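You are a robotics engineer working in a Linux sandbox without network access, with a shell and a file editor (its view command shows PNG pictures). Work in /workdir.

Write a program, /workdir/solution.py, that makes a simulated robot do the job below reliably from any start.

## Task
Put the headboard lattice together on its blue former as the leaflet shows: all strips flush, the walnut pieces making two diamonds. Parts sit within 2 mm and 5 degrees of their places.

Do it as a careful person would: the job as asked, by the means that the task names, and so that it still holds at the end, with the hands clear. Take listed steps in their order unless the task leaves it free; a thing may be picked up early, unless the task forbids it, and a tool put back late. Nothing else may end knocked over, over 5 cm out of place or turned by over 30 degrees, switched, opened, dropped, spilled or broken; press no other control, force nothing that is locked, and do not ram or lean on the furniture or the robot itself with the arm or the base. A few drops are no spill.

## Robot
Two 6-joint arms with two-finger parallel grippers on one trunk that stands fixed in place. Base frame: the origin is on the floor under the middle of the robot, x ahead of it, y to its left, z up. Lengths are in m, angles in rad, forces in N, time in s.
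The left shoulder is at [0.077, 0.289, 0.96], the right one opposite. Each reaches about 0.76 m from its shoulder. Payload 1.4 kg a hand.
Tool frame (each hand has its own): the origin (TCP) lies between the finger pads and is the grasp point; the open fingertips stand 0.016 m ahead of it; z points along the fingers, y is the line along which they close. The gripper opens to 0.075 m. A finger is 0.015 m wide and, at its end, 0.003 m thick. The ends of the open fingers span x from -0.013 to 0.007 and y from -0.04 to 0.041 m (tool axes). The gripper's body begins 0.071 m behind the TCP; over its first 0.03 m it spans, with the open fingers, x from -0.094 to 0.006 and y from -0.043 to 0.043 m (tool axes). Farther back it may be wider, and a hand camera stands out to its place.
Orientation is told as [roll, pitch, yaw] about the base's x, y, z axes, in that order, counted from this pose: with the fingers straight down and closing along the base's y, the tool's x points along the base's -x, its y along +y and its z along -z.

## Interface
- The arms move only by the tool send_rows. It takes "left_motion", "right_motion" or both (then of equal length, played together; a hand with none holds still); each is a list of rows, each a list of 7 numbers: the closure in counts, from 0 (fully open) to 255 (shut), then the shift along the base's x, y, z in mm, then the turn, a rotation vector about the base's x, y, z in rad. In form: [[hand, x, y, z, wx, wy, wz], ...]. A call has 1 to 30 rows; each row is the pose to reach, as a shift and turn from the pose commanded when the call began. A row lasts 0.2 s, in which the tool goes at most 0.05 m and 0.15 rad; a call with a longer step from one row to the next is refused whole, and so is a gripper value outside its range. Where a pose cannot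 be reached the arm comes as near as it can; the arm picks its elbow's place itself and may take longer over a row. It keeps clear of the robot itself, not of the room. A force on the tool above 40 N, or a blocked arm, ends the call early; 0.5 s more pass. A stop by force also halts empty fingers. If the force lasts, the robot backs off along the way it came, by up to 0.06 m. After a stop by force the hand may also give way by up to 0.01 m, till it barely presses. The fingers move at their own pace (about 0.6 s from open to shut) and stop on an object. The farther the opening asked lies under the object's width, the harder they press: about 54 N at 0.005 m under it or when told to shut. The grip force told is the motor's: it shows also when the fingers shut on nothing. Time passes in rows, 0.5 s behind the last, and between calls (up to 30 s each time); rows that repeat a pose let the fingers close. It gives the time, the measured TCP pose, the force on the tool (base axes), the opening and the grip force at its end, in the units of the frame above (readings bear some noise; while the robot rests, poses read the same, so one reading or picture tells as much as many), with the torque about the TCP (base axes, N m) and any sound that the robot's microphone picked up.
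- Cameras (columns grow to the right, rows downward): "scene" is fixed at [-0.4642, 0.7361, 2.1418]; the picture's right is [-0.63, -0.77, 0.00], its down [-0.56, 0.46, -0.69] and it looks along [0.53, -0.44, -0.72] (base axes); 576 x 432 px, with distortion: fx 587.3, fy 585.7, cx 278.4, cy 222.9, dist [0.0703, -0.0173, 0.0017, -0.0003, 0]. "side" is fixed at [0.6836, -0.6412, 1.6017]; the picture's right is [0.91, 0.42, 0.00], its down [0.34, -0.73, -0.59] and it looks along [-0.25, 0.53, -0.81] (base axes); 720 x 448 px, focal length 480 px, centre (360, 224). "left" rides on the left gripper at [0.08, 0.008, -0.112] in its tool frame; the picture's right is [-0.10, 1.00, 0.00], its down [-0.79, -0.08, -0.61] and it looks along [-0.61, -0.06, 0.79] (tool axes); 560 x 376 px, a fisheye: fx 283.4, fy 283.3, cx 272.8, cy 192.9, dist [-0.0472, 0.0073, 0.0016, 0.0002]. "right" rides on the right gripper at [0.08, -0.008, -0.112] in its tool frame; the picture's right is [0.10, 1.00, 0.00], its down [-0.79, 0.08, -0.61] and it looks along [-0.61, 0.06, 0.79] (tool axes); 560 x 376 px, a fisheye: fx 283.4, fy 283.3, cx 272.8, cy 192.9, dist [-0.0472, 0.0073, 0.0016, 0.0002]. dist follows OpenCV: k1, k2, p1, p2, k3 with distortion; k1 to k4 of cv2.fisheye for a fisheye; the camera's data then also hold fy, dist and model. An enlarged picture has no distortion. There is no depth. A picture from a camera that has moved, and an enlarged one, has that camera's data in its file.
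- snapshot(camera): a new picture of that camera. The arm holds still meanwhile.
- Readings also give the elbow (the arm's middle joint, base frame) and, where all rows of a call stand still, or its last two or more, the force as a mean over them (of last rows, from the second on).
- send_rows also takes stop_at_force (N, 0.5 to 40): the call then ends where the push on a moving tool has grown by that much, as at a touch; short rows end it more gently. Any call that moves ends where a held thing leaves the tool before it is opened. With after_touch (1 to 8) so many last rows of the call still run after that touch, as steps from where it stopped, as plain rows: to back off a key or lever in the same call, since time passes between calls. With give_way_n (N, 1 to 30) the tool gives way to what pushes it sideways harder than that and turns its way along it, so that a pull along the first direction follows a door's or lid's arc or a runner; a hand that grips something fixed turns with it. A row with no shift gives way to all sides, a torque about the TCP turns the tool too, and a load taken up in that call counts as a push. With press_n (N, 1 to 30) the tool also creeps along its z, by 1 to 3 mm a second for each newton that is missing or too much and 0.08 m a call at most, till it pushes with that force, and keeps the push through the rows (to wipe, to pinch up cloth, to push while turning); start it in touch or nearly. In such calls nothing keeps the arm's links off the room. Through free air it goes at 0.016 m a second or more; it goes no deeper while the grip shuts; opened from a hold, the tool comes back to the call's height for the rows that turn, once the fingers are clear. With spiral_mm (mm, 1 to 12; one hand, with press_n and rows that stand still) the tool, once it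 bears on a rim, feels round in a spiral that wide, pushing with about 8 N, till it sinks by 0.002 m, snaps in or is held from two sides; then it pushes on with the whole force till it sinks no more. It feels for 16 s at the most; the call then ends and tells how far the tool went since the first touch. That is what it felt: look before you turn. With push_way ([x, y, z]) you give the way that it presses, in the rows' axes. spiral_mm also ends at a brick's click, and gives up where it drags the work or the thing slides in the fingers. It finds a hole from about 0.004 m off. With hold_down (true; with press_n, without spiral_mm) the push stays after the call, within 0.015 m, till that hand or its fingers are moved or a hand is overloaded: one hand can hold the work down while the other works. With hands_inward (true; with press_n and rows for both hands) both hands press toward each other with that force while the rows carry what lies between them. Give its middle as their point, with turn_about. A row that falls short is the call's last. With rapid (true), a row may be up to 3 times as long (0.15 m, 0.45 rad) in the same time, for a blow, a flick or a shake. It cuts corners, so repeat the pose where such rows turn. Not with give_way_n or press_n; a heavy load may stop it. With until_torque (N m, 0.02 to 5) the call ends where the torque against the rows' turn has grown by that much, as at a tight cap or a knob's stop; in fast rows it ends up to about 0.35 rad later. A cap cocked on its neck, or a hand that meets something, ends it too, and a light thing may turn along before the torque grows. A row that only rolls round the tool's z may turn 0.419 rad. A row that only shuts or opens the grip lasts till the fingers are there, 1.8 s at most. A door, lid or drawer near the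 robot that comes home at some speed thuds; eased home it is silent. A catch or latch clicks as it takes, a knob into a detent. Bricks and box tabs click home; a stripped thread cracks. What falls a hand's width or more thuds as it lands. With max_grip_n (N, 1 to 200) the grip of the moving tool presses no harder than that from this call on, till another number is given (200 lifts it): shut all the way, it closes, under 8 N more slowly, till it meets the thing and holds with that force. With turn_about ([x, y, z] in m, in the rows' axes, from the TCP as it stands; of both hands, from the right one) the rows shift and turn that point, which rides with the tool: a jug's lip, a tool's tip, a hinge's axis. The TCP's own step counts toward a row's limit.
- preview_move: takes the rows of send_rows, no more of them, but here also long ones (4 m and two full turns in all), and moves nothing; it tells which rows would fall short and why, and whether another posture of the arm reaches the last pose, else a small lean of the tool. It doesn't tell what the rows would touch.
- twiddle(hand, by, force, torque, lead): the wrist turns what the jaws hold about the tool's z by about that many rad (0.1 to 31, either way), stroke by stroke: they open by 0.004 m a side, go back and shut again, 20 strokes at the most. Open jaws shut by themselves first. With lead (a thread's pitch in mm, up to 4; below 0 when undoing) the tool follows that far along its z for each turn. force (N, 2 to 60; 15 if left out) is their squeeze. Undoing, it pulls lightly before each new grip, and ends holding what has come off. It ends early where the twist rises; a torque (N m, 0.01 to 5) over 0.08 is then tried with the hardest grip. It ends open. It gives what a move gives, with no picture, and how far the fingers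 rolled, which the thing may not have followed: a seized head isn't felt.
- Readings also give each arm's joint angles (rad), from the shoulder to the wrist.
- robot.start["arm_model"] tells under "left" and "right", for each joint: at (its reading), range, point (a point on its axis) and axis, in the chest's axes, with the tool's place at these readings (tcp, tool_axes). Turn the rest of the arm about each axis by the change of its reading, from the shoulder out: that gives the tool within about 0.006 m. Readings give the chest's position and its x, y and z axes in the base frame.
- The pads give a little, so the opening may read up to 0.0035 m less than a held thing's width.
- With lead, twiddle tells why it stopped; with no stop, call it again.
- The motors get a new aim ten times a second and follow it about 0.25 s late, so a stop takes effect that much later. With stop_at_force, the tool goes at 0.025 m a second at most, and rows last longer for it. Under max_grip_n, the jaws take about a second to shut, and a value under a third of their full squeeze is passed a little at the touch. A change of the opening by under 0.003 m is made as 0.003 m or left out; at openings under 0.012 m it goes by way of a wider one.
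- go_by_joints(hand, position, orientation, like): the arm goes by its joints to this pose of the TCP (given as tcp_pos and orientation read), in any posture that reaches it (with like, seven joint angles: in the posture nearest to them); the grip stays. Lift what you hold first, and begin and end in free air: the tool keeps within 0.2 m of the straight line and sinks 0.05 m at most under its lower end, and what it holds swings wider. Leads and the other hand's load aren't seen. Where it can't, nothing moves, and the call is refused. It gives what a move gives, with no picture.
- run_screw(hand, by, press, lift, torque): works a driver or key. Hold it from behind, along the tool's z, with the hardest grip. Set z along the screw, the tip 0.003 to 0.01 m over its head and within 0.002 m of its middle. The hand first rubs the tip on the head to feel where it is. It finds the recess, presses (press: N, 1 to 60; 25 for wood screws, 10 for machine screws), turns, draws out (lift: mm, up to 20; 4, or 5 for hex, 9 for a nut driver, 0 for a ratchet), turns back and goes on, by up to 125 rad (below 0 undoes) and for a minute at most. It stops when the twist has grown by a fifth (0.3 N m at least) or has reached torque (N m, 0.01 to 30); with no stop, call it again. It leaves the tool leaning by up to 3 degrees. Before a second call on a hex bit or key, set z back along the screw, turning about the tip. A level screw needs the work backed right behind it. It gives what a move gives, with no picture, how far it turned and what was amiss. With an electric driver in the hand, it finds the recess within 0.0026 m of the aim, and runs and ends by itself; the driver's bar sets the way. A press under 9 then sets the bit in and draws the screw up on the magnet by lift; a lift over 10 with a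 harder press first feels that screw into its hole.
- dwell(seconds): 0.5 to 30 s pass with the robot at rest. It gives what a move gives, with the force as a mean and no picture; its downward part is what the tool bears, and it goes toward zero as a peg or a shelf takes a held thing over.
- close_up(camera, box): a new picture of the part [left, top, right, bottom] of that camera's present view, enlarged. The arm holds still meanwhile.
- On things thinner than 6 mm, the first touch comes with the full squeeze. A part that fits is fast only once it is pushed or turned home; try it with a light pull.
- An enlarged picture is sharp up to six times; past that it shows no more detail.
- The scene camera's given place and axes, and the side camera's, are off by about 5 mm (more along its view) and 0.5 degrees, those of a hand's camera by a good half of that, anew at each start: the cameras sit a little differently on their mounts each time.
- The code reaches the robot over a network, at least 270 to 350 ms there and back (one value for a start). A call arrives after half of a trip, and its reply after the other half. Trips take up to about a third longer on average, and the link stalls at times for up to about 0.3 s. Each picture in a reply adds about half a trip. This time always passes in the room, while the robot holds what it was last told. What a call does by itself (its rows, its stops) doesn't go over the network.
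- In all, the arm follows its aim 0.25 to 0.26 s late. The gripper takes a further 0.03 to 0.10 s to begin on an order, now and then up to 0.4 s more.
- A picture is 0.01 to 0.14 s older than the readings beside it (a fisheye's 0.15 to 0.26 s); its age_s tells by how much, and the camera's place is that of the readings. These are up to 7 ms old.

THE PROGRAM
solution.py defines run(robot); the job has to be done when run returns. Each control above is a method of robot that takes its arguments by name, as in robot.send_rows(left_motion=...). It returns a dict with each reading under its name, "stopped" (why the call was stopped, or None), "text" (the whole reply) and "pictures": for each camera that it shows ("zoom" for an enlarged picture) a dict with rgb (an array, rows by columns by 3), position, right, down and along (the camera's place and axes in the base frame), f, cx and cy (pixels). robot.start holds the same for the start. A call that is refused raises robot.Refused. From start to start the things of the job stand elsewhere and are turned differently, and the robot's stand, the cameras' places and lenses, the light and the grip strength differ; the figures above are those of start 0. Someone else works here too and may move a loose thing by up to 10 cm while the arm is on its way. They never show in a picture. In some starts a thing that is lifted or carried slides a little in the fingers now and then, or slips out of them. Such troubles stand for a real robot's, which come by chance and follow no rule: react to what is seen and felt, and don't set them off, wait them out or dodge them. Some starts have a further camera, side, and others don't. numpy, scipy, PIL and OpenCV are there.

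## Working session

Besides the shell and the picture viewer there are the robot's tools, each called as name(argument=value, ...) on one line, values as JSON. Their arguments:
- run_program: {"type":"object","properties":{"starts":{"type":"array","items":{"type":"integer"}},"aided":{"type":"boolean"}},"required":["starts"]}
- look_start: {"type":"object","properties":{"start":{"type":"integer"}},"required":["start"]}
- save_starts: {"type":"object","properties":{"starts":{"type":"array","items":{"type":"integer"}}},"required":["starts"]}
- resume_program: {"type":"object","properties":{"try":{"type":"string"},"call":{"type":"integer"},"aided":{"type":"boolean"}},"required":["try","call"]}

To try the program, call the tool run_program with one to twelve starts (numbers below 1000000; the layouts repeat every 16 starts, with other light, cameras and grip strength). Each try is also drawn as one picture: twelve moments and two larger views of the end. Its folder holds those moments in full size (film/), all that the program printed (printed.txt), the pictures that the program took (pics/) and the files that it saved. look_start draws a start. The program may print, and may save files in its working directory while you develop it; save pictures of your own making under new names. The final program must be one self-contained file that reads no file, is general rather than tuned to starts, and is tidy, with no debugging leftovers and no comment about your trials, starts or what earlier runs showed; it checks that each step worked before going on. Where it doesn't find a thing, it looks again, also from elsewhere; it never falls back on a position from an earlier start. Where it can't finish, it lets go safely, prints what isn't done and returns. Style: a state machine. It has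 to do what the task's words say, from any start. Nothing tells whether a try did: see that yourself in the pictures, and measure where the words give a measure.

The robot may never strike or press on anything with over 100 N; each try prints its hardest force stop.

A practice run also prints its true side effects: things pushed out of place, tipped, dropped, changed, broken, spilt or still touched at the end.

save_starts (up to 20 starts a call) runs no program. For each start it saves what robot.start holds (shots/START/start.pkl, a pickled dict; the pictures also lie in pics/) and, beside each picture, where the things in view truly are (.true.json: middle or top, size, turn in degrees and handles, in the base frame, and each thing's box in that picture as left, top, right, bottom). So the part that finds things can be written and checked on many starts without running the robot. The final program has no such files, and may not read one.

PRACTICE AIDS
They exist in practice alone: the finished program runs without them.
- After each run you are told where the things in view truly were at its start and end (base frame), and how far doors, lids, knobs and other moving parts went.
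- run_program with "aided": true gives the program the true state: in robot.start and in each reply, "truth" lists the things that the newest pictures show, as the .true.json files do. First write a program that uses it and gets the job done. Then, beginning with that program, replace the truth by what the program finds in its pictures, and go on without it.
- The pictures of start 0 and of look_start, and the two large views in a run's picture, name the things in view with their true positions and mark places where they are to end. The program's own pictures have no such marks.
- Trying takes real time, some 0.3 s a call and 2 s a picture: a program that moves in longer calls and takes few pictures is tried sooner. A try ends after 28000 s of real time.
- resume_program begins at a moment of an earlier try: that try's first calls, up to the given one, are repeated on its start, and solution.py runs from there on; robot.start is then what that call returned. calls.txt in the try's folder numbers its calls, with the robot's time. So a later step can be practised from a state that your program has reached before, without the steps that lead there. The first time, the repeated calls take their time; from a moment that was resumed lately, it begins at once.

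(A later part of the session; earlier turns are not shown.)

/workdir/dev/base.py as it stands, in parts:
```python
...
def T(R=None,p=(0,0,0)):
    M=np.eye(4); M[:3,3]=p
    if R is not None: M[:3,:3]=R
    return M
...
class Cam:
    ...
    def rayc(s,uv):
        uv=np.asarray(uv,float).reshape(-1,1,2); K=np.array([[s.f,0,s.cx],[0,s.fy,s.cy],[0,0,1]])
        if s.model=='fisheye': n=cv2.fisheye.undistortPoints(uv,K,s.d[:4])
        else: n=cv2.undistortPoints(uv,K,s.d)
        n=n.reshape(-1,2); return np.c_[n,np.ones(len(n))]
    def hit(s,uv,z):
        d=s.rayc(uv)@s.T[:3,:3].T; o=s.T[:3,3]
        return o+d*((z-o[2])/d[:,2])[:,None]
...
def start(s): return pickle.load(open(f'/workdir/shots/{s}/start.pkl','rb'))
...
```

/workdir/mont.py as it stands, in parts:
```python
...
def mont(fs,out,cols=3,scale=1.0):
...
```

```bash
cd /workdir; cat mont.py; cat dev/ba.py; python3 -c "
import sys; sys.path.insert(0,'dev')
from base import *
s=start(0)
print(s['arm_model']['right']); print(s['text'][:1500])
print({k:v for k,v in s['pictures']['right'].items() if k!='rgb'})
print(open('shots/0/pics/'+[f for f in __import__('os').listdir('shots/0/pics') if 'true' in f][0]).read()[:1200])
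"
```

```text
import sys,cv2,numpy as np
def mont(fs,out,cols=3,scale=1.0):
    ims=[cv2.imread(f) if isinstance(f,str) else f for f in fs]
    ims=[cv2.resize(i,None,fx=scale,fy=scale,interpolation=cv2.INTER_CUBIC if scale>1 else cv2.INTER_AREA) for i in ims]
    h=max(i.shape[0] for i in ims); w=max(i.shape[1] for i in ims)
    rows=(len(ims)+cols-1)//cols
    M=np.zeros((rows*h,cols*w,3),np.uint8)
    for k,i in enumerate(ims):
        M[k//cols*h:k//cols*h+i.shape[0],k%cols*w:k%cols*w+i.shape[1]]=i
        if isinstance(fs[k],str): cv2.putText(M,fs[k].split('/')[-1][:-4],(k%cols*w+3,k//cols*h+14),0,0.5,(0,255,255),1)
    cv2.imwrite(out,M)
if __name__=='__main__':
    mont(sys.argv[4:],sys.argv[1],int(sys.argv[2]),float(sys.argv[3]))
from vis import *
def dshape(make,par,name):
    sh=make(**par); s2=make(**{**par,name:par[name]+0.01})
    A=np.array(sh.segs); B=np.array(s2.segs); a=A[sh.I,0]; b=A[sh.I,1]
    t=((sh.P-a)*(b-a)).sum(1)/((b-a)**2).sum(1); d=(B-A)[sh.I]/0.01
    return d[:,0]*(1-t[:,None])+d[:,1]*t[:,None]
def ba(make,par,names,items,sched):
    """items: dict(views,M,H)"""
    for R in sched:
        sh=make(**par); dP=np.stack([dshape(make,par,n) for n in names],-1); n=len(names); blocks=[]
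        for it in items:
            Js=[];ss=[];ws=[];Jt=[]
            for v in it['views']:
                S=samples(v,[(sh,it['M'])],it['H'])
                if len(S['P'])<5: continue
                s,w=search(v,S,R); Js.append(np.c_[S['g'],np.cross(S['P']-it['M'][:3,3],S['g'])]); ss.append(s); ws.append(w)
                Jt.append(np.einsum('ni,nik->nk',S['g']@it['M'][:3,:3],dP[S['idx']]))
            blocks.append([np.vstack(Js),np.vstack(Jt),np.concatenate(ss),np.concatenate(ws),np.zeros(6)])
        th=np.zeros(n)
        for sc in np.geomspace(R,max(.5,R/4),5):
            Hs=np.eye(n)*1e-3; bs=np.zeros(n); keep=[]
            for A,B,s,w,x in blocks:
                r=A@x+B@th-s; ww=w/(1+(r/sc)**2)**2; Hi=np.linalg.inv(A.T@(A*ww[:,None])+np.diag([1e4]*3+[1e3]*3)); AB=A.T@(B*ww[:,None]); As=A.T@(ww*s)
                Hs+=B.T@(B*ww[:,None])-AB.T@Hi@AB; bs+=B.T@(ww*s)-AB.T@Hi@As; keep.append((Hi,AB,As))
            th=np.linalg.solve(Hs,bs)
            for bl,(Hi,AB,As) in zip(blocks,keep): bl[4]=Hi@(As-AB@th)
        rr=np.concatenate([np.where(w>0,A@x+B@th-s,9) for A,B,s,w,x in blocks])
        for it,bl in zip(items,blocks):
            c=T(None,it['M'][:3,3]); it['M']=c@expm(bl[4])@inv(c)@it['M']
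        par={**par,**{k:par[k]+d for k,d in zip(names,th)}}
        print(R,{k:round(float(x),2) for k,x in par.items()},'inl %.3f med %.3f'%((abs(rr)<1).mean(),np.median(abs(rr))),flush=True)
    return par
{'at': [-0.66776, 0.07243, 0.0, 1.70222, 1.35403, 1.58424, -0.66549], 'range': [[-2.58309, 3.01942], [-1.53589, 2.05949], [0.0, 0.0], [0.03491, 3.05433], [-1.53589, 1.53589], [0.03491, 3.10669], [-2.05949, 2.05949]], 'point': [[0.06, -0.3, -0.0409], [0.0757, -0.3124, 0.0], [0.0757, -0.3124, 0.0], [0.0907, -0.3242, 0.2633], [0.2887, -0.4803, 0.2724], [0.3204, -0.5054, 0.1989], [0.2895, -0.4816, 0.1631]], 'axis': [[0.0, 0.0, 1.0], [0.6192, 0.7852, 0.0], [0.0, 0.0, 0.0], [0.6192, 0.7852, 0.0], [0.6192, 0.7852, 0.0], [-0.7852, 0.6192, -0.0128], [0.0017, -0.0184, -0.9998]], 'slides': [False, False, False, False, False, False, False], 'tcp': [0.2457, -0.4839, 0.0321], 'tool_axes': [[-1.0, 0.0023, -0.0018], [0.0023, 0.9998, -0.0184], [0.0017, -0.0184, -0.9998]]}
clock: 0.0
left_tcp_pos: [0.3171, 0.1033, 0.9637]
left_orientation: [-0.011, -0.004, -0.003]
left_wrist_force: [0.2, 1.0, 0.6]
left_wrist_torque: [-0.02, 0.0, 0.01]
left_gripper_width: 0.075
left_grasp_force: 0.1
left_joint angles: [0.576, 0.332, 0.0, 1.501, 1.302, 1.564, 0.572]
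left_elbow: [0.149, 0.2418, 1.2101]
right_tcp_pos: [0.2459, -0.4839, 0.9924]
right_orientation: [-0.019, -0.002, -0.002]
right_wrist_force: [-0.1, 0.1, 0.4]
right_wrist_torque: [0.01, -0.01, -0.02]
right_gripper_width: 0.075
right_grasp_force: 0.1
right_joint angles: [-0.668, 0.073, 0.0, 1.702, 1.354, 1.585, -0.665]
right_elbow: [0.0911, -0.3239, 1.223]
chest position: [0.0, -0.0, 0.96]
chest axes: [[1.0, 0.0, 0.0], [0.0, 1.0, 0.0], [0.0, 0.0, 1.0]]
{'position': array([ 0.1661, -0.4894,  1.1038]), 'right': array([-0.0943,  0.9954, -0.0197]), 'down': array([0.7851, 0.0864, 0.6133]), 'along': array([ 0.6121,  0.0423, -0.7896]), 'f': 283.4, 'cx': 272.8, 'cy': 192.9, 'fy': 283.3, 'dist': array([-0.0472,  0.0073,  0.0016,  0.0002]), 'model': 'fisheye', 'age_s': 0.22}
{"time_s": 0.0, "things": [{"name": "long lattice strip", "centre": [0.35, 0.0, 0.749], "size": [0.33, 0.01, 0.02], "yaw": -90.0, "tilt": 0, "foot_top_z": [0.739, 0.759], "box": [315, 142, 382, 248]}, {"name": "long lattice strip", "centre": [0.391, 0.0, 0.749], "size": [0.33, 0.01, 0.02], "yaw": -90.0, "tilt": 0, "foot_top_z": [0.739, 0.759], "box": [332, 147, 397, 255]}, {"name": "long lattice strip", "centre": [0.432, 0.0, 0.749], "size": [0.33, 0.01, 0.02], "yaw": -90.0, "tilt": 0, "foot_top_z": [0.739, 0.759], "box": [350, 152, 413, 262]}, {"name": "short lattice strip", "centre": [0.5, 0.216, 0.749], "size": [0.01, 0.19, 0.02], "yaw": -90.0, "tilt": 0, "foot_top_z": [0.739, 0.759], "box": [407, 135, 482, 166]}, {"name": "short lattice strip", "centre": [0.483, 0.254, 0.749], "size": [0.01, 0.19, 0.02], "yaw": 93.0, "tilt": 0, "foot_top_z": [0.739, 0.759], "box": [406, 125, 480, 153]}, {"name": "short lattice strip", "centre": [0.5, 0.296, 0.749], "size": [0.01, 0.19, 0.02], "yaw": -90.0, "tilt": 0, "foot_top_z":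 [0.739, 0.759], "box": [419, 116, 492, 145]}, {"name": "short lattice strip", "centre": [0.574, 0.329, 0.749], "size": [0.01, 0.19, 0.02], "yaw": -88.0, "tilt": 0, "f
```

```bash
cd /workdir; python3 mont.py v/a.png 3 0.9 runs/005_start2/pics/{005_right,013_right,023_right,029_right,036_right,043_right}.png; python3 -c "
import cv2
im=cv2.imread('start0/pics/000_scene.png'); print(im.shape)
"; ls shots/0/pics
```

```text
(432, 576, 3)
000_left.json
000_left.png
000_left.true.json
000_right.json
000_right.png
000_right.true.json
000_scene.json
000_scene.png
000_scene.true.json
000_side.json
000_side.png
000_side.true.json
```

View /workdir/v/a.png

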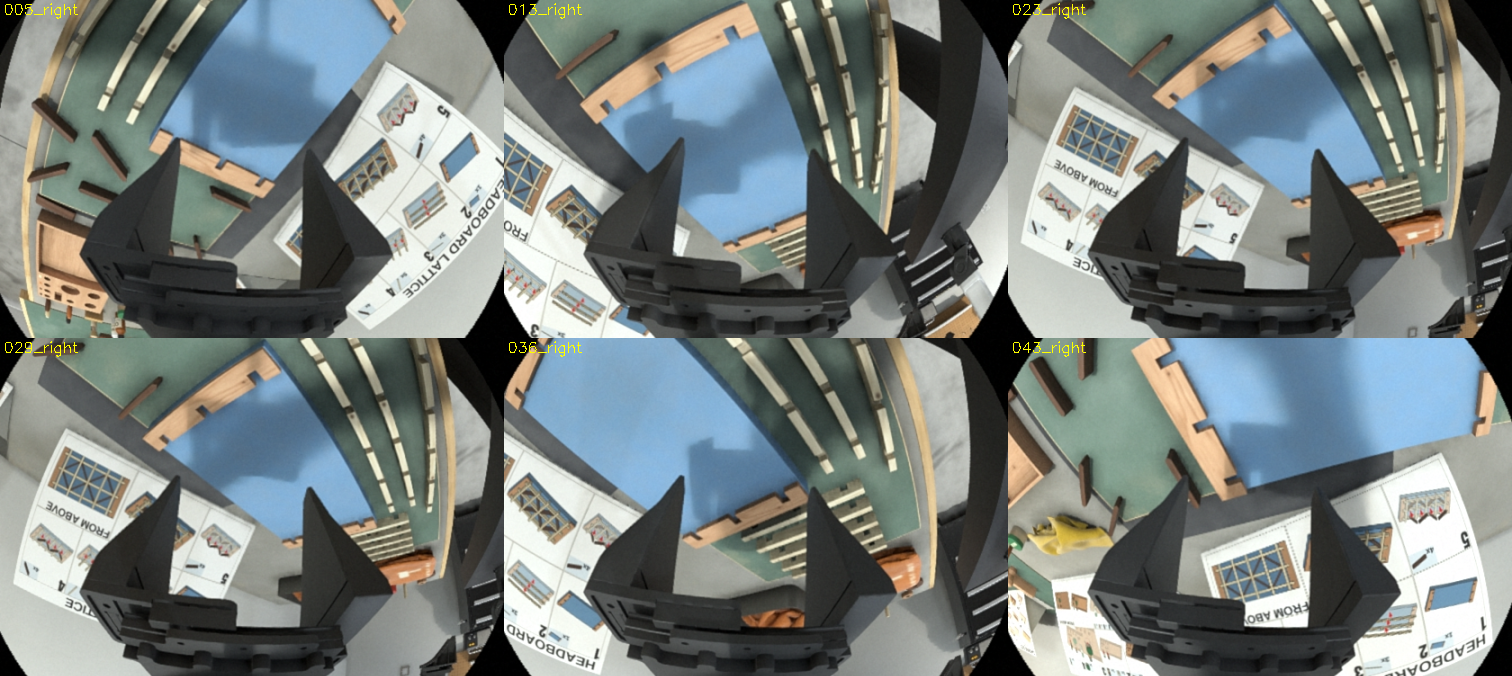

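```bash
cd /workdir; cat runs/007_start2/out.txt | cut -c1-150; ls runs/006_start2; cat runs/006_start2/out.txt 2>/dev/null | cut -c1-150 | head -70
```

```text
go      -0.7  -1.4   1.5 | -0.15  0.03 -0.24 | dq  -1.3  -5.3   2.9   4.1   2.7   2.2 | F [0.0, 0.7, 0.7] t 6.2
A        1.1  -0.2   3.3 |  0.03 -0.39 -0.14 | dq  -0.5  -6.7  -1.5   1.9   2.9   1.2 | F [0.3, -0.8, -0.2] t 8.8
A        0.8  -0.2   3.3 |  0.03 -0.39 -0.14 | dq  -0.2  -7.8   0.3   1.1   2.9   1.4 | F [-0.2, 0.6, 0.4] t 11.5
A        1.9   0.1   3.9 |  0.01 -0.47 -0.15 | dq  -0.4  -5.2  -6.7   4.4   3.8   1.3 | F [1.0, 1.9, -0.3] t 14.2
A        1.2  -0.5   3.4 |  0.06 -0.44 -0.14 | dq  -1.2  -8.0   0.3   0.3   2.6   0.5 | F [-0.3, -0.2, -0.7] t 16.8
A        1.3   0.2   2.9 |  0.06 -0.44 -0.14 | dq   0.1  -5.8  -1.5  -0.2   2.9   1.7 | F [0.8, 0.4, 1.1] t 19.5
B        0.2  -0.7   3.6 |  0.06 -0.44 -0.25 | dq  -0.7 -11.9   6.2  -1.8   3.3   3.0 | F [-1.3, 0.5, 2.4] t 22.4
B        0.8   0.7   3.4 |  0.01 -0.47 -0.15 | dq   1.8  -7.5  -0.5   0.5   4.4   3.4 | F [0.5, -0.5, 1.4] t 25.2
B        0.8   0.6   3.6 |  0.01 -0.47 -0.04 | dq   1.7  -7.7  -1.0   1.3   3.8   1.3 | F [0.1, -0.3, 0.7] t 28.1
B        0.6  -0.6   4.2 |  0.06 -0.44 -0.02 | dq  -0.9 -11.3   2.7   1.2   2.2  -1.1 | F [1.0, 0.0, 0.3] t 31.0
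B        1.1  -0.6   4.9 |  0.04 -0.52  0.02 | dq  -0.9 -11.2  -0.2   3.0   2.8  -2.1 | F [0.2, -0.4, 1.0] t 33.9
B        1.3   0.1   3.8 |  0.06 -0.44 -0.14 | dq  -0.0  -7.1  -2.8   2.5   2.9   1.6 | F [2.9, 1.1, 0.8] t 36.7
slow     0.2   0.7   4.4 |  0.06 -0.44 -0.02 | dq   2.0 -10.6   0.7   2.4   2.9   1.7 | F [0.0, 0.7, 0.8] t 42.0
slow     0.0   0.2   3.5 | -0.09 -0.40 -0.05 | dq   2.0  -9.4   2.2   1.5   5.0   1.7 | F [0.5, 0.4, -0.2] t 47.2
slow     0.6   0.4   4.2 | -0.03 -0.50 -0.11 | dq   1.9  -9.8   0.2   1.9   5.1   2.6 | F [-0.7, 0.3, 0.0] t 52.5
slow     0.4   0.5   3.7 | -0.03 -0.50  0.01 | dq   2.3  -9.7   2.1  -0.0   4.7   1.0 | F [-0.4, 1.1, 0.9] t 57.8
slow    -0.4   0.5   2.9 | -0.20 -0.32 -0.01 | dq   3.6  -7.9   1.9   2.3   6.3   2.2 | F [0.4, -1.0, -0.6] t 63.1
hold     0.5   0.5   3.5 | -0.03 -0.50  0.01 | dq   2.0  -9.2   2.0  -0.4   4.6   0.8 | F [0.6, -0.5, 0.4] t 67.9
hold     0.9   1.1   3.3 | -0.06 -0.45  0.01 | dq   3.0  -5.3  -3.9   2.6   4.9   1.7 | F [-0.7, -0.2, -0.7] t 72.8
hold     0.6   0.2   4.7 | -0.03 -0.50  0.06 | dq   1.4 -10.6  -0.4   3.4   4.1  -0.8 | F [0.2, -1.4, 0.9] t 77.7
hold     0.9  -0.0   4.0 | -0.00 -0.55  0.06 | dq   0.7 -10.0   1.7  -0.2   3.9  -1.4 | F [-0.2, -0.5, 0.8] t 82.5
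hold     1.9   0.9   3.7 |  0.02 -0.59  0.00 | dq   1.6  -5.2  -5.4   1.1   4.3   0.4 | F [0.1, 0.0, 0.1] t 87.4
dz1     -1.6  -0.7  -6.4 | -0.50  0.42  0.08 | dq   1.9  10.6   7.1  -7.2   4.7  -0.7 | F [-0.6, -0.1, -1.0] t 89.5
dz1     -1.7  -0.3  -5.1 | -0.49  0.30  0.06 | dq   3.1   7.5   7.4  -6.5   5.9   0.5 | F [3.2, 1.4, -0.7] t 90.5
dz1     -1.6  -0.8  -4.4 | -0.50  0.42  0.08 | dq   1.7   8.2   3.1  -0.8   4.7  -0.9 | F [0.5, 0.8, -0.5] t 91.5
dz1     -1.6  -0.4  -4.0 | -0.49  0.30  0.06 | dq   2.8   6.4   4.7  -2.7   5.8   0.2 | F [1.7, -0.3, 0.4] t 92.6
dz1     -1.5  -0.5  -2.9 | -0.49  0.30  0.06 | dq   2.5   5.3   2.0   1.0   5.7  -0.1 | F [1.4, 0.5, -0.2] t 93.6
dz1     -1.2  -0.6  -2.4 | -0.43  0.20  0.01 | dq   2.0   3.8   2.9  -0.3   5.7   0.4 | F [0.8, 0.8, -0.1] t 94.6
dz1     -1.2  -0.8  -2.0 | -0.41  0.15  0.01 | dq   1.6   2.0   4.4  -1.0   5.5   0.0 | F [1.2, 1.6, 0.3] t 95.7
dz1     -1.3  -0.7  -1.1 | -0.41  0.15  0.01 | dq   1.9   0.7   2.9   1.8   5.6   0.3 | F [0.3, -0.2, -0.1] t 96.7
dz1     -1.0  -0.4  -0.4 | -0.35  0.05  0.01 | dq   2.1  -0.4   2.2   1.7   5.5   0.6 | F [0.0, 0.5, 0.6] t 97.7
dz1     -1.2   0.2   0.1 | -0.29 -0.05  0.12 | dq   3.4  -2.6   4.1  -0.1   5.1  -0.0 | F [2.9, 1.4, -0.9] t 98.8
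dz1     -0.9  -0.6   1.0 | -0.35  0.05  0.01 | dq   1.6  -2.1  -0.7   6.2   5.3   0.1 | F [0.2, -0.9, -0.2] t 99.8
dz1      0.4  -0.4   1.9 | -0.15 -0.30 -0.05 | dq   0.6  -4.9   0.9   0.3   4.8   0.3 | F [1.0, 0.6, 1.1] t 100.8
dz.2     0.2  -0.2   2.0 | -0.18 -0.25  0.01 | dq   1.2  -4.4  -0.3   2.2   4.8  -0.1 | F [0.8, -0.5, 0.2] t 101.9
dz.2     0.2  -0.2   2.1 | -0.18 -0.25  0.01 | dq   1.2  -4.6  -0.5   2.5   4.8  -0.1 | F [0.3, -0.2, 0.1] t 102.9
dz.2     0.2  -0.2   2.3 | -0.18 -0.25  0.01 | dq   1.2  -4.8  -0.9   3.1   4.8  -0.1 | F [0.8, 0.5, 1.4] t 103.9
dz.2     0.4  -0.1   2.2 | -0.15 -0.30  0.01 | dq   1.2  -4.7  -0.5   1.7   4.7  -0.1 | F [0.6, 1.1, 0.8] t 105.0
dz.2     0.4  -0.1   2.4 | -0.15 -0.30  0.01 | dq   1.2  -5.0  -0.9   2.3   4.7  -0.1 | F [0.2, 0.2, 0.6] t 106.0
dz.2    -0.2   0.3   1.8 | -0.15 -0.30  0.01 | dq   2.5  -5.7   2.9  -0.8   5.0   1.2 | F [0.5, 0.3, -0.3] t 107.0
dith     0.0   0.2   1.6 | -0.15 -0.30  0.01 | dq   2.1  -4.9   2.3  -1.0   4.9   0.8 | F [1.8, 0.4, 1.0] t 110.3
dith     0.0   0.2   1.5 | -0.15 -0.30  0.01 | dq   2.1  -4.8   2.5  -1.3   4.9   0.8 | F [0.2, -0.5, -0.4] t 113.5
dith     0.0   0.1   1.4 | -0.15 -0.30  0.01 | dq   1.9  -4.8   3.0  -1.7   4.9   0.6 | F [-0.1, 0.4, -0.1] t 116.7
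dith     0.0   0.1   1.3 | -0.15 -0.30  0.01 | dq   1.9  -4.7   3.2  -2.1   4.9   0.6 | F [0.3, -0.2, -0.1] t 120.0
dith     0.1   0.0   1.3 | -0.15 -0.30  0.01 | dq   1.7  -4.5   2.8  -1.9   4.8   0.3 | F [-1.1, 0.3, 0.0] t 123.2
dith     0.2  -0.1   1.3 | -0.15 -0.30  0.01 | dq   1.4  -4.3   2.5  -1.8   4.7   0.0 | F [-0.5, -0.4, 0.4] t 126.4
yaw      0.0  -0.2   1.1 | -0.15 -0.30 -0.11 | dq   1.4  -5.0   4.5  -3.1   5.2   2.0 | F [0.5, -1.0, 0.2] t 127.5
yaw      0.0  -0.2   1.1 | -0.15 -0.30 -0.22 | dq   1.4  -5.0   4.5  -3.2   5.7   3.9 | F [0.0, -0.5, 0.5] t 128.5
yaw      0.0  -0.2   1.1 | -0.15 -0.30 -0.34 | dq   1.4  -5.0   4.5  -3.2   6.3   5.8 | F [-0.3, -1.0, -0.3] t 129.5
yaw     -0.1  -0.2   0.4 | -0.15  0.03 -0.12 | dq   0.5   0.5  -2.7   3.7   2.7   2.0 | F [-1.5, -1.2, 0.1] t 130.6
yaw     -0.1  -0.3   0.6 | -0.15  0.03 -0.24 | dq   0.3   0.1  -2.7   4.2   3.2   3.8 | F [-0.8, -0.2, 0.4] t 131.6
yaw     -0.1  -0.3   0.6 | -0.15  0.03 -0.35 | dq   0.3   0.0  -2.7   4.1   3.7   5.7 | F [-1.4, 0.2, 1.4] t 132.7
yaw      0.1  -0.2   0.8 | -0.14 -0.09 -0.02 | dq   0.6  -1.3  -1.0   1.8   3.0   0.2 | F [0.8, 0.9, -0.4] t 133.7
yaw     -0.1   0.2   0.7 | -0.20  0.00 -0.14 | dq   1.7   0.7  -4.2   5.0   4.0   3.1 | F [-0.2, -0.3, 0.0] t 134.7
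-yaw     0.0   0.0   0.8 | -0.14 -0.09 -0.02 | dq   1.1  -1.3  -1.0   1.8   3.2   0.7 | F [0.7, -0.2, 0.1] t 135.8
-yaw     0.0   0.0   0.7 | -0.20  0.00  0.09 | dq   1.2   0.7  -4.3   5.1   2.8  -1.2 | F [0.4, -0.3, -0.5] t 136.8
-yaw     0.1   0.2   0.9 | -0.23 -0.15  0.18 | dq   2.1  -0.9  -2.2   2.4   4.4  -2.2 | F [1.5, 0.1, 0.7] t 137.8
-yaw     0.5   0.4   1.1 | -0.23 -0.15  0.29 | dq   2.1   0.7  -5.7   4.5   3.9  -4.1 | F [-0.6, 0.1, 0.8] t 138.8
-yaw     0.5   0.4   1.0 | -0.23 -0.15  0.41 | dq   2.1   0.8  -5.5   4.2   3.3  -6.0 | F [0.4, -0.6, 0.3] t 139.9
calls.txt
film
film.png
log.pkl
pics
printed.txt
solution.py
```

```bash
cd /workdir; cat > t8.py <<'E'
import sys; sys.path.insert(0,'dev')
from vis import *
for s in (2,7,10):
    L=pickle.load(open(f'runs/005_start{s}/log.pkl','rb'))
    print(s,[(i,e['kind'][0]+e['kw'].get('c','')[:1],e['r'][e['kw']['c']+'_gripper_width']) for i,e in enumerate(L) if e['kind'] in('snap','zoom')])
E
python3 t8.py
```

```text
2 [(4, 'sr', 0.0749), (5, 'zr', 0.0749), (7, 'sr', 0.0749), (8, 'zr', 0.0749), (10, 'sr', 0.0749), (11, 'zr', 0.0749), (13, 'sr', 0.0749), (14, 'zr', 0.0749), (16, 'sr', 0.0749), (17, 'zr', 0.0749), (19, 'sr', 0.0749), (20, 'zr', 0.0749), (22, 'sr', 0.0749), (24, 'sr', 0.0749), (26, 'sr', 0.0749), (28, 'sr', 0.0749), (30, 'sr', 0.0749), (31, 'zr', 0.0749), (33, 'sr', 0.0749), (34, 'zr', 0.0749), (36, 'sr', 0.0749), (37, 'zr', 0.0749), (39, 'sr', 0.0749), (40, 'zr', 0.0749), (42, 'sr', 0.0749), (43, 'zr', 0.0749), (45, 'sr', 0.0749), (46, 'zr', 0.0749), (48, 'sr', 0.0749), (50, 'sr', 0.0749), (52, 'sr', 0.0749), (54, 'sr', 0.0749), (56, 'sr', 0.0749), (57, 'zr', 0.0749), (59, 'sr', 0.0749), (60, 'zr', 0.0749), (62, 'sr', 0.0749), (63, 'zr', 0.0749), (65, 'sr', 0.0749), (66, 'zr', 0.0749), (68, 'sr',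 0.0749), (69, 'zr', 0.0749), (71, 'sr', 0.0749), (72, 'zr', 0.0749), (74, 'sr', 0.0749), (76, 'sr', 0.0749), (78, 'sr', 0.0749), (80, 'sr', 0.0749), (82, 'sr', 0.0749), (83, 'zr', 0.0749), (85, 'sr', 0.0749), (86, 'zr', 0.0749), (88, 'sr', 0.0749), (89, 'zr', 0.0749), (91, 'sr', 0.0749), (92, 'zr', 0.0749), (96, 'sr', 0.0749), (97, 'zr', 0.0749), (100, 'sr', 0.0512), (101, 'zr', 0.0512), (104, 'sr', 0.031), (105, 'zr', 0.031), (108, 'sr', 0.0158), (109, 'zr', 0.0158), (112, 'sr', 0.0079), (113, 'zr', 0.0079), (116, 'sr', 0.0), (117, 'zr', 0.0), (121, 'sl', 0.0749), (122, 'zl', 0.0749), (124, 'sl', 0.0749), (125, 'zl', 0.0749), (127, 'sl', 0.0749), (128, 'zl', 0.0749), (130, 'sl', 0.0749), (131, 'zl', 0.0749), (133, 'sl', 0.0749), (134, 'zl', 0.0749), (136, 'sl', 0.0749), (137, 'zl', 0.0749), (139, 'sl', 0.0749), (141, 'sl', 0.0749), (143, 'sl', 0.0749), (145, 'sl', 0.0749), (147, 'sl', 0.0749), (148, 'zl', 0.0749), (150, 'sl', 0.0749), (151, 'zl', 0.0749), (153, 'sl', 0.0749), (154, 'zl', 0.0749), (156, 'sl', 0.0749), (157, 'zl', 0.0749), (159, 'sl', 0.0749), (160, 'zl', 0.0749), (162, 'sl', 0.0749), (163, 'zl', 0.0749), (165, 'sl', 0.0749), (167, 'sl', 0.0749), (169, 'sl', 0.0749), (171, 'sl', 0.0749), (173, 'sl', 0.0749), (174, 'zl', 0.0749), (176, 'sl', 0.0749), (177, 'zl', 0.0749), (179, 'sl', 0.0749), (180, 'zl', 0.0749), (182, 'sl', 0.0749), (183, 'zl', 0.0749), (185, 'sl', 0.0749), (186, 'zl', 0.0749), (188, 'sl', 0.0749), (189, 'zl', 0.0749), (191, 'sl', 0.0749), (193, 'sl', 0.0749), (195, 'sl', 0.0749), (197, 'sl', 0.0749), (199, 'sl', 0.0749), (200, 'zl', 0.0749), (202, 'sl', 0.0749), (203, 'zl', 0.0749), (205, 'sl', 0.0749), (206, 'zl', 0.0749), (208, 'sl', 0.0749), (209, 'zl', 0.0749), (213, 'sl', 0.0749), (214, 'zl', 0.0749), (217, 'sl', 0.0512), (218, 'zl',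 0.0512), (221, 'sl', 0.031), (222, 'zl', 0.031), (225, 'sl', 0.0158), (226, 'zl', 0.0158), (229, 'sl', 0.0079), (230, 'zl', 0.0079), (233, 'sl', 0.0), (234, 'zl', 0.0)]
7 [(4, 'sr', 0.0749), (5, 'zr', 0.0749), (7, 'sr', 0.0749), (8, 'zr', 0.0749), (10, 'sr', 0.0749), (11, 'zr', 0.0749), (13, 'sr', 0.0749), (14, 'zr', 0.0749), (16, 'sr', 0.0749), (17, 'zr', 0.0749), (19, 'sr', 0.0749), (20, 'zr', 0.0749), (22, 'sr', 0.0749), (24, 'sr', 0.0749), (26, 'sr', 0.0749), (28, 'sr', 0.0749), (30, 'sr', 0.0749), (31, 'zr', 0.0749), (33, 'sr', 0.0749), (34, 'zr', 0.0749), (36, 'sr', 0.0749), (37, 'zr', 0.0749), (39, 'sr', 0.0749), (40, 'zr', 0.0749), (42, 'sr', 0.0749), (43, 'zr', 0.0749), (45, 'sr', 0.0749), (46, 'zr', 0.0749), (48, 'sr', 0.0749), (50, 'sr', 0.0749), (52, 'sr', 0.0749), (54, 'sr', 0.0749), (56, 'sr', 0.0749), (57, 'zr', 0.0749), (59, 'sr', 0.0749), (60, 'zr', 0.0749), (62, 'sr', 0.0749), (63, 'zr', 0.0749), (65, 'sr', 0.0749), (66, 'zr', 0.0749), (68, 'sr', 0.0749), (69, 'zr', 0.0749), (71, 'sr', 0.0749), (72, 'zr', 0.0749), (74, 'sr', 0.0749), (76, 'sr', 0.0749), (78, 'sr', 0.0749), (80, 'sr', 0.0749), (82, 'sr', 0.0749), (83, 'zr', 0.0749), (85, 'sr', 0.0749), (86, 'zr', 0.0749), (88, 'sr', 0.0749), (89, 'zr', 0.0749), (91, 'sr', 0.0749), (92, 'zr', 0.0749), (96, 'sr', 0.0749), (97, 'zr', 0.0749), (100, 'sr', 0.0509), (101, 'zr', 0.0509), (104, 'sr', 0.031), (105, 'zr', 0.031), (108, 'sr', 0.0161), (109, 'zr', 0.0161), (112, 'sr', 0.0079), (113, 'zr', 0.0079), (116, 'sr', 0.0), (117, 'zr', 0.0), (121, 'sl', 0.0749), (122, 'zl', 0.0749), (124, 'sl', 0.0749), (125, 'zl', 0.0749), (127, 'sl', 0.0749), (128, 'zl', 0.0749), (130, 'sl', 0.0749), (131, 'zl', 0.0749), (133, 'sl', 0.0749), (134, 'zl', 0.0749), (136, 'sl', 0.0749), (137, 'zl', 0.0749), (139, 'sl', 0.0749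), (141, 'sl', 0.0749), (143, 'sl', 0.0749), (145, 'sl', 0.0749), (147, 'sl', 0.0749), (148, 'zl', 0.0749), (150, 'sl', 0.0749), (151, 'zl', 0.0749), (153, 'sl', 0.0749), (154, 'zl', 0.0749), (156, 'sl', 0.0749), (157, 'zl', 0.0749), (159, 'sl', 0.0749), (160, 'zl', 0.0749), (162, 'sl', 0.0749), (163, 'zl', 0.0749), (165, 'sl', 0.0749), (167, 'sl', 0.0749), (169, 'sl', 0.0749), (171, 'sl', 0.0749), (173, 'sl', 0.0749), (174, 'zl', 0.0749), (176, 'sl', 0.0749), (177, 'zl', 0.0749), (179, 'sl', 0.0749), (180, 'zl', 0.0749), (182, 'sl', 0.0749), (183, 'zl', 0.0749), (185, 'sl', 0.0749), (186, 'zl', 0.0749), (188, 'sl', 0.0749), (189, 'zl', 0.0749), (191, 'sl', 0.0749), (193, 'sl', 0.0749), (195, 'sl', 0.0749), (197, 'sl', 0.0749), (199, 'sl', 0.0749), (200, 'zl', 0.0749), (202, 'sl', 0.0749), (203, 'zl', 0.0749), (205, 'sl', 0.0749), (206, 'zl', 0.0749), (208, 'sl', 0.0749), (209, 'zl', 0.0749), (213, 'sl', 0.0749), (214, 'zl', 0.0749), (217, 'sl', 0.0509), (218, 'zl', 0.0509), (221, 'sl', 0.031), (222, 'zl', 0.031), (225, 'sl', 0.0161), (226, 'zl', 0.0161), (229, 'sl', 0.0079), (230, 'zl', 0.0079), (233, 'sl', 0.0), (234, 'zl', 0.0)]
10 [(4, 'sr', 0.0749), (5, 'zr', 0.0749), (7, 'sr', 0.0749), (8, 'zr', 0.0749), (10, 'sr', 0.0749), (11, 'zr', 0.0749), (13, 'sr', 0.0749), (14, 'zr', 0.0749), (16, 'sr', 0.0749), (17, 'zr', 0.0749), (19, 'sr', 0.0749), (20, 'zr', 0.0749), (22, 'sr', 0.0749), (24, 'sr', 0.0749), (26, 'sr', 0.0749), (28, 'sr', 0.0749), (30, 'sr', 0.0749), (31, 'zr', 0.0749), (33, 'sr', 0.0749), (34, 'zr', 0.0749), (36, 'sr', 0.0749), (37, 'zr', 0.0749), (39, 'sr', 0.0749), (40, 'zr', 0.0749), (42, 'sr', 0.0749), (43, 'zr', 0.0749), (45, 'sr', 0.0749), (46, 'zr', 0.0749), (48, 'sr', 0.0749), (50, 'sr', 0.0749), (52, 'sr', 0.0749), (54, 'sr', 0.0749), (56, 'sr',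 0.0749), (57, 'zr', 0.0749), (59, 'sr', 0.0749), (60, 'zr', 0.0749), (62, 'sr', 0.0749), (63, 'zr', 0.0749), (65, 'sr', 0.0749), (66, 'zr', 0.0749), (68, 'sr', 0.0749), (69, 'zr', 0.0749), (71, 'sr', 0.0749), (72, 'zr', 0.0749), (74, 'sr', 0.0749), (76, 'sr', 0.0749), (78, 'sr', 0.0749), (80, 'sr', 0.0749), (82, 'sr', 0.0749), (83, 'zr', 0.0749), (85, 'sr', 0.0749), (86, 'zr', 0.0749), (88, 'sr', 0.0749), (89, 'zr', 0.0749), (91, 'sr', 0.0749), (92, 'zr', 0.0749), (96, 'sr', 0.0749), (97, 'zr', 0.0749), (100, 'sr', 0.0511), (101, 'zr', 0.0511), (104, 'sr', 0.0311), (105, 'zr', 0.0311), (108, 'sr', 0.0161), (109, 'zr', 0.0161), (112, 'sr', 0.008), (113, 'zr', 0.008), (116, 'sr', 0.0), (117, 'zr', 0.0), (121, 'sl', 0.0749), (122, 'zl', 0.0749), (124, 'sl', 0.0749), (125, 'zl', 0.0749), (127, 'sl', 0.0749), (128, 'zl', 0.0749), (130, 'sl', 0.0749), (131, 'zl', 0.0749), (133, 'sl', 0.0749), (134, 'zl', 0.0749), (136, 'sl', 0.0749), (137, 'zl', 0.0749), (139, 'sl', 0.0749), (141, 'sl', 0.0749), (143, 'sl', 0.0749), (145, 'sl', 0.0749), (147, 'sl', 0.0749), (148, 'zl', 0.0749), (150, 'sl', 0.0749), (151, 'zl', 0.0749), (153, 'sl', 0.0749), (154, 'zl', 0.0749), (156, 'sl', 0.0749), (157, 'zl', 0.0749), (159, 'sl', 0.0749), (160, 'zl', 0.0749), (162, 'sl', 0.0749), (163, 'zl', 0.0749), (165, 'sl', 0.0749), (167, 'sl', 0.0749), (169, 'sl', 0.0749), (171, 'sl', 0.0749), (173, 'sl', 0.0749), (174, 'zl', 0.0749), (176, 'sl', 0.0749), (177, 'zl', 0.0749), (179, 'sl', 0.0749), (180, 'zl', 0.0749), (182, 'sl', 0.0749), (183, 'zl', 0.0749), (185, 'sl', 0.0749), (186, 'zl', 0.0749), (188, 'sl', 0.0749), (189, 'zl', 0.0749), (191, 'sl', 0.0749), (193, 'sl', 0.0749), (195, 'sl', 0.0749), (197, 'sl', 0.0749), (199, 'sl', 0.0749), (200, 'zl', 0.0749), (202, 'sl', 0.0749), (203, 'zl', 0.0749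), (205, 'sl', 0.0749), (206, 'zl', 0.0749), (208, 'sl', 0.0749), (209, 'zl', 0.0749), (213, 'sl', 0.0749), (214, 'zl', 0.0749), (217, 'sl', 0.0511), (218, 'zl', 0.0511), (221, 'sl', 0.0311), (222, 'zl', 0.0311), (225, 'sl', 0.0161), (226, 'zl', 0.0161), (229, 'sl', 0.008), (230, 'zl', 0.008), (233, 'sl', 0.0), (234, 'zl', 0.0)]
```

```bash
cd /workdir; cat > t8.py <<'E'
import sys; sys.path.insert(0,'dev')
from vis import *
from mont import mont
L=pickle.load(open(f'runs/005_start2/log.pkl','rb'))
ims=[]
for i in (97,109,117):
    ims.append(L[i]['pics']['zoom']['rgb'][...,::-1].copy())
mont(ims,'v/a.png',3,0.9)
E
python3 t8.py
```

```text
(no output)
```

View /workdir/v/a.png

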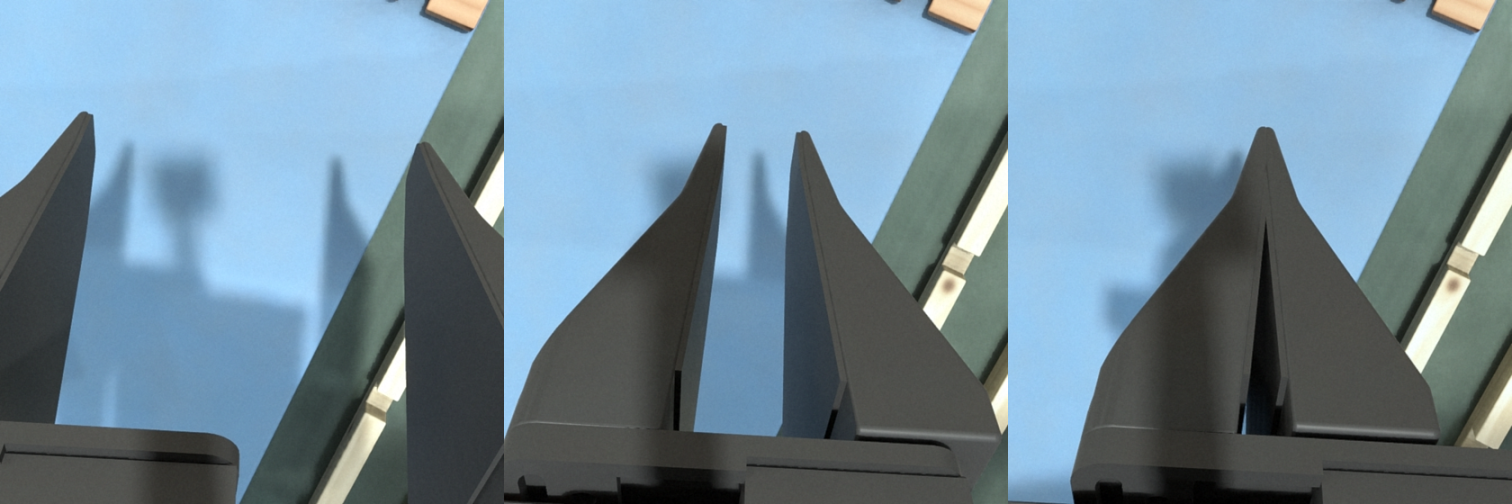

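```bash
cd /workdir; cat > t8.py <<'E'
import sys; sys.path.insert(0,'dev')
from vis import *
from mont import mont
st=start(0); ims=[]
for c,k in (('side',1.3),('scene',1.35)):
    im=st['pictures'][c]['rgb'][...,::-1].copy(); im=cv2.resize(im,None,fx=k,fy=k,interpolation=cv2.INTER_CUBIC); ims.append(im)
mont(ims,'v/a.png',2,1.0)
E
python3 t8.py
```

```text
(no output)
```

View /workdir/v/a.png

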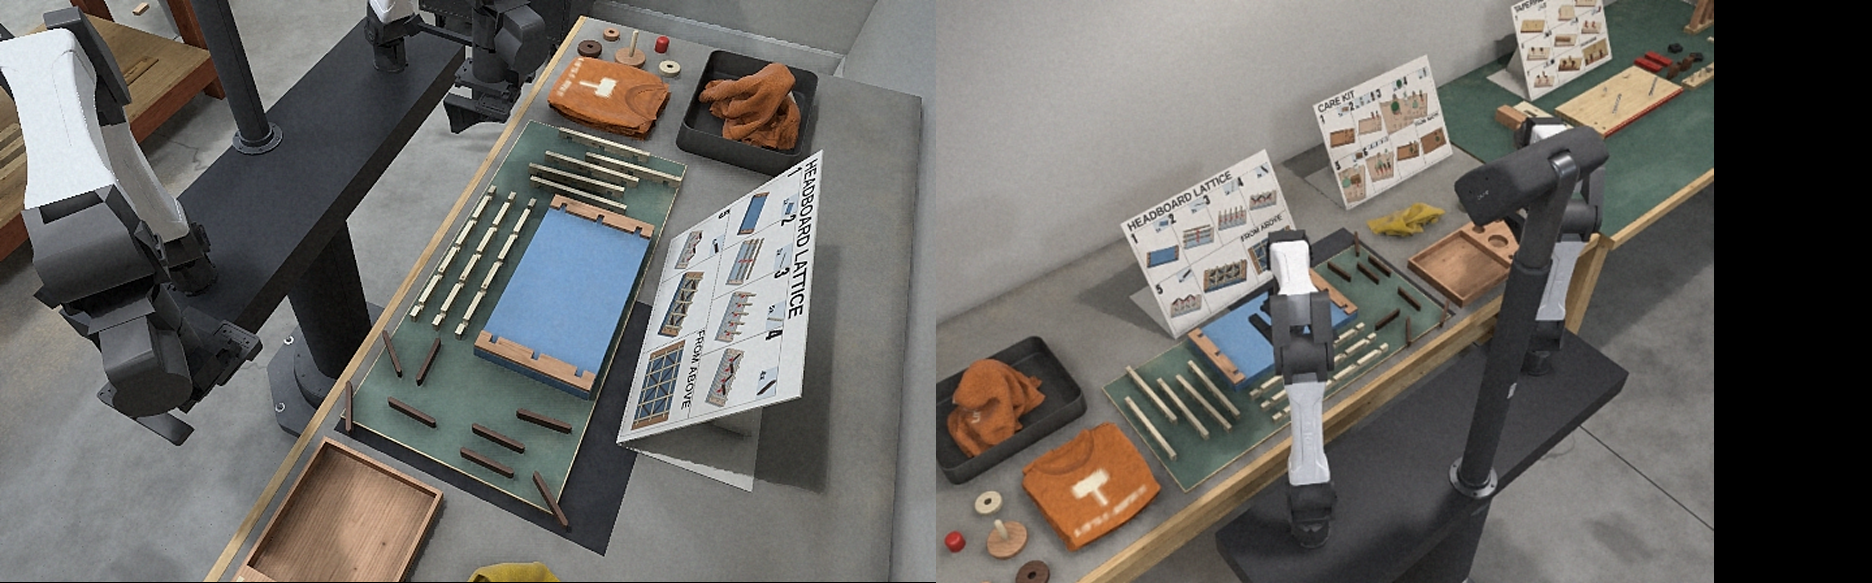

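```bash
cd /workdir; cat > t8.py <<'E'
import sys; sys.path.insert(0,'dev')
from vis import *
st=start(0); A=Cam(st['pictures']['side']); B=Cam(st['pictures']['scene'])
def tri(a,b):
    da=A.rayc(np.array(a)/1.3)[0]@A.T[:3,:3].T; db=B.rayc((np.array(b)-[936,0])/1.35)[0]@B.T[:3,:3].T
    t=np.linalg.lstsq(np.c_[da,-db],B.T[:3,3]-A.T[:3,3],rcond=None)[0]; return A.T[:3,3]+t[0]*da
print(tri((823,150),(1121,223)),tri((802,397),(1266,149)))
print(A.hit(np.array([(617,442),(672,238),(300,450),(480,180),(324,437),(443,491),(335,426),(556,512),(685,163),(529,120)])/1.3,0.735))
print(A.hit(np.array([(324,437),(443,491)])/1.3,0.76))
E
python3 t8.py
```

```text
[0.8539 0.2144 0.9892] [ 0.883  -0.2066  0.983 ]
[[ 0.728  -0.2226  0.735 ]
 [ 0.7025  0.2006  0.735 ]
 [ 0.3152 -0.4296  0.735 ]
 [ 0.3206  0.189   0.735 ]
 [ 0.3358 -0.398   0.735 ]
 [ 0.5297 -0.395   0.735 ]
 [ 0.3411 -0.3764  0.735 ]
 [ 0.6824 -0.3553  0.735 ]
 [ 0.6762  0.4099  0.735 ]
 [ 0.3399  0.4012  0.735 ]]
[[ 0.3458 -0.405   0.76  ]
 [ 0.5341 -0.4021  0.76  ]]
```

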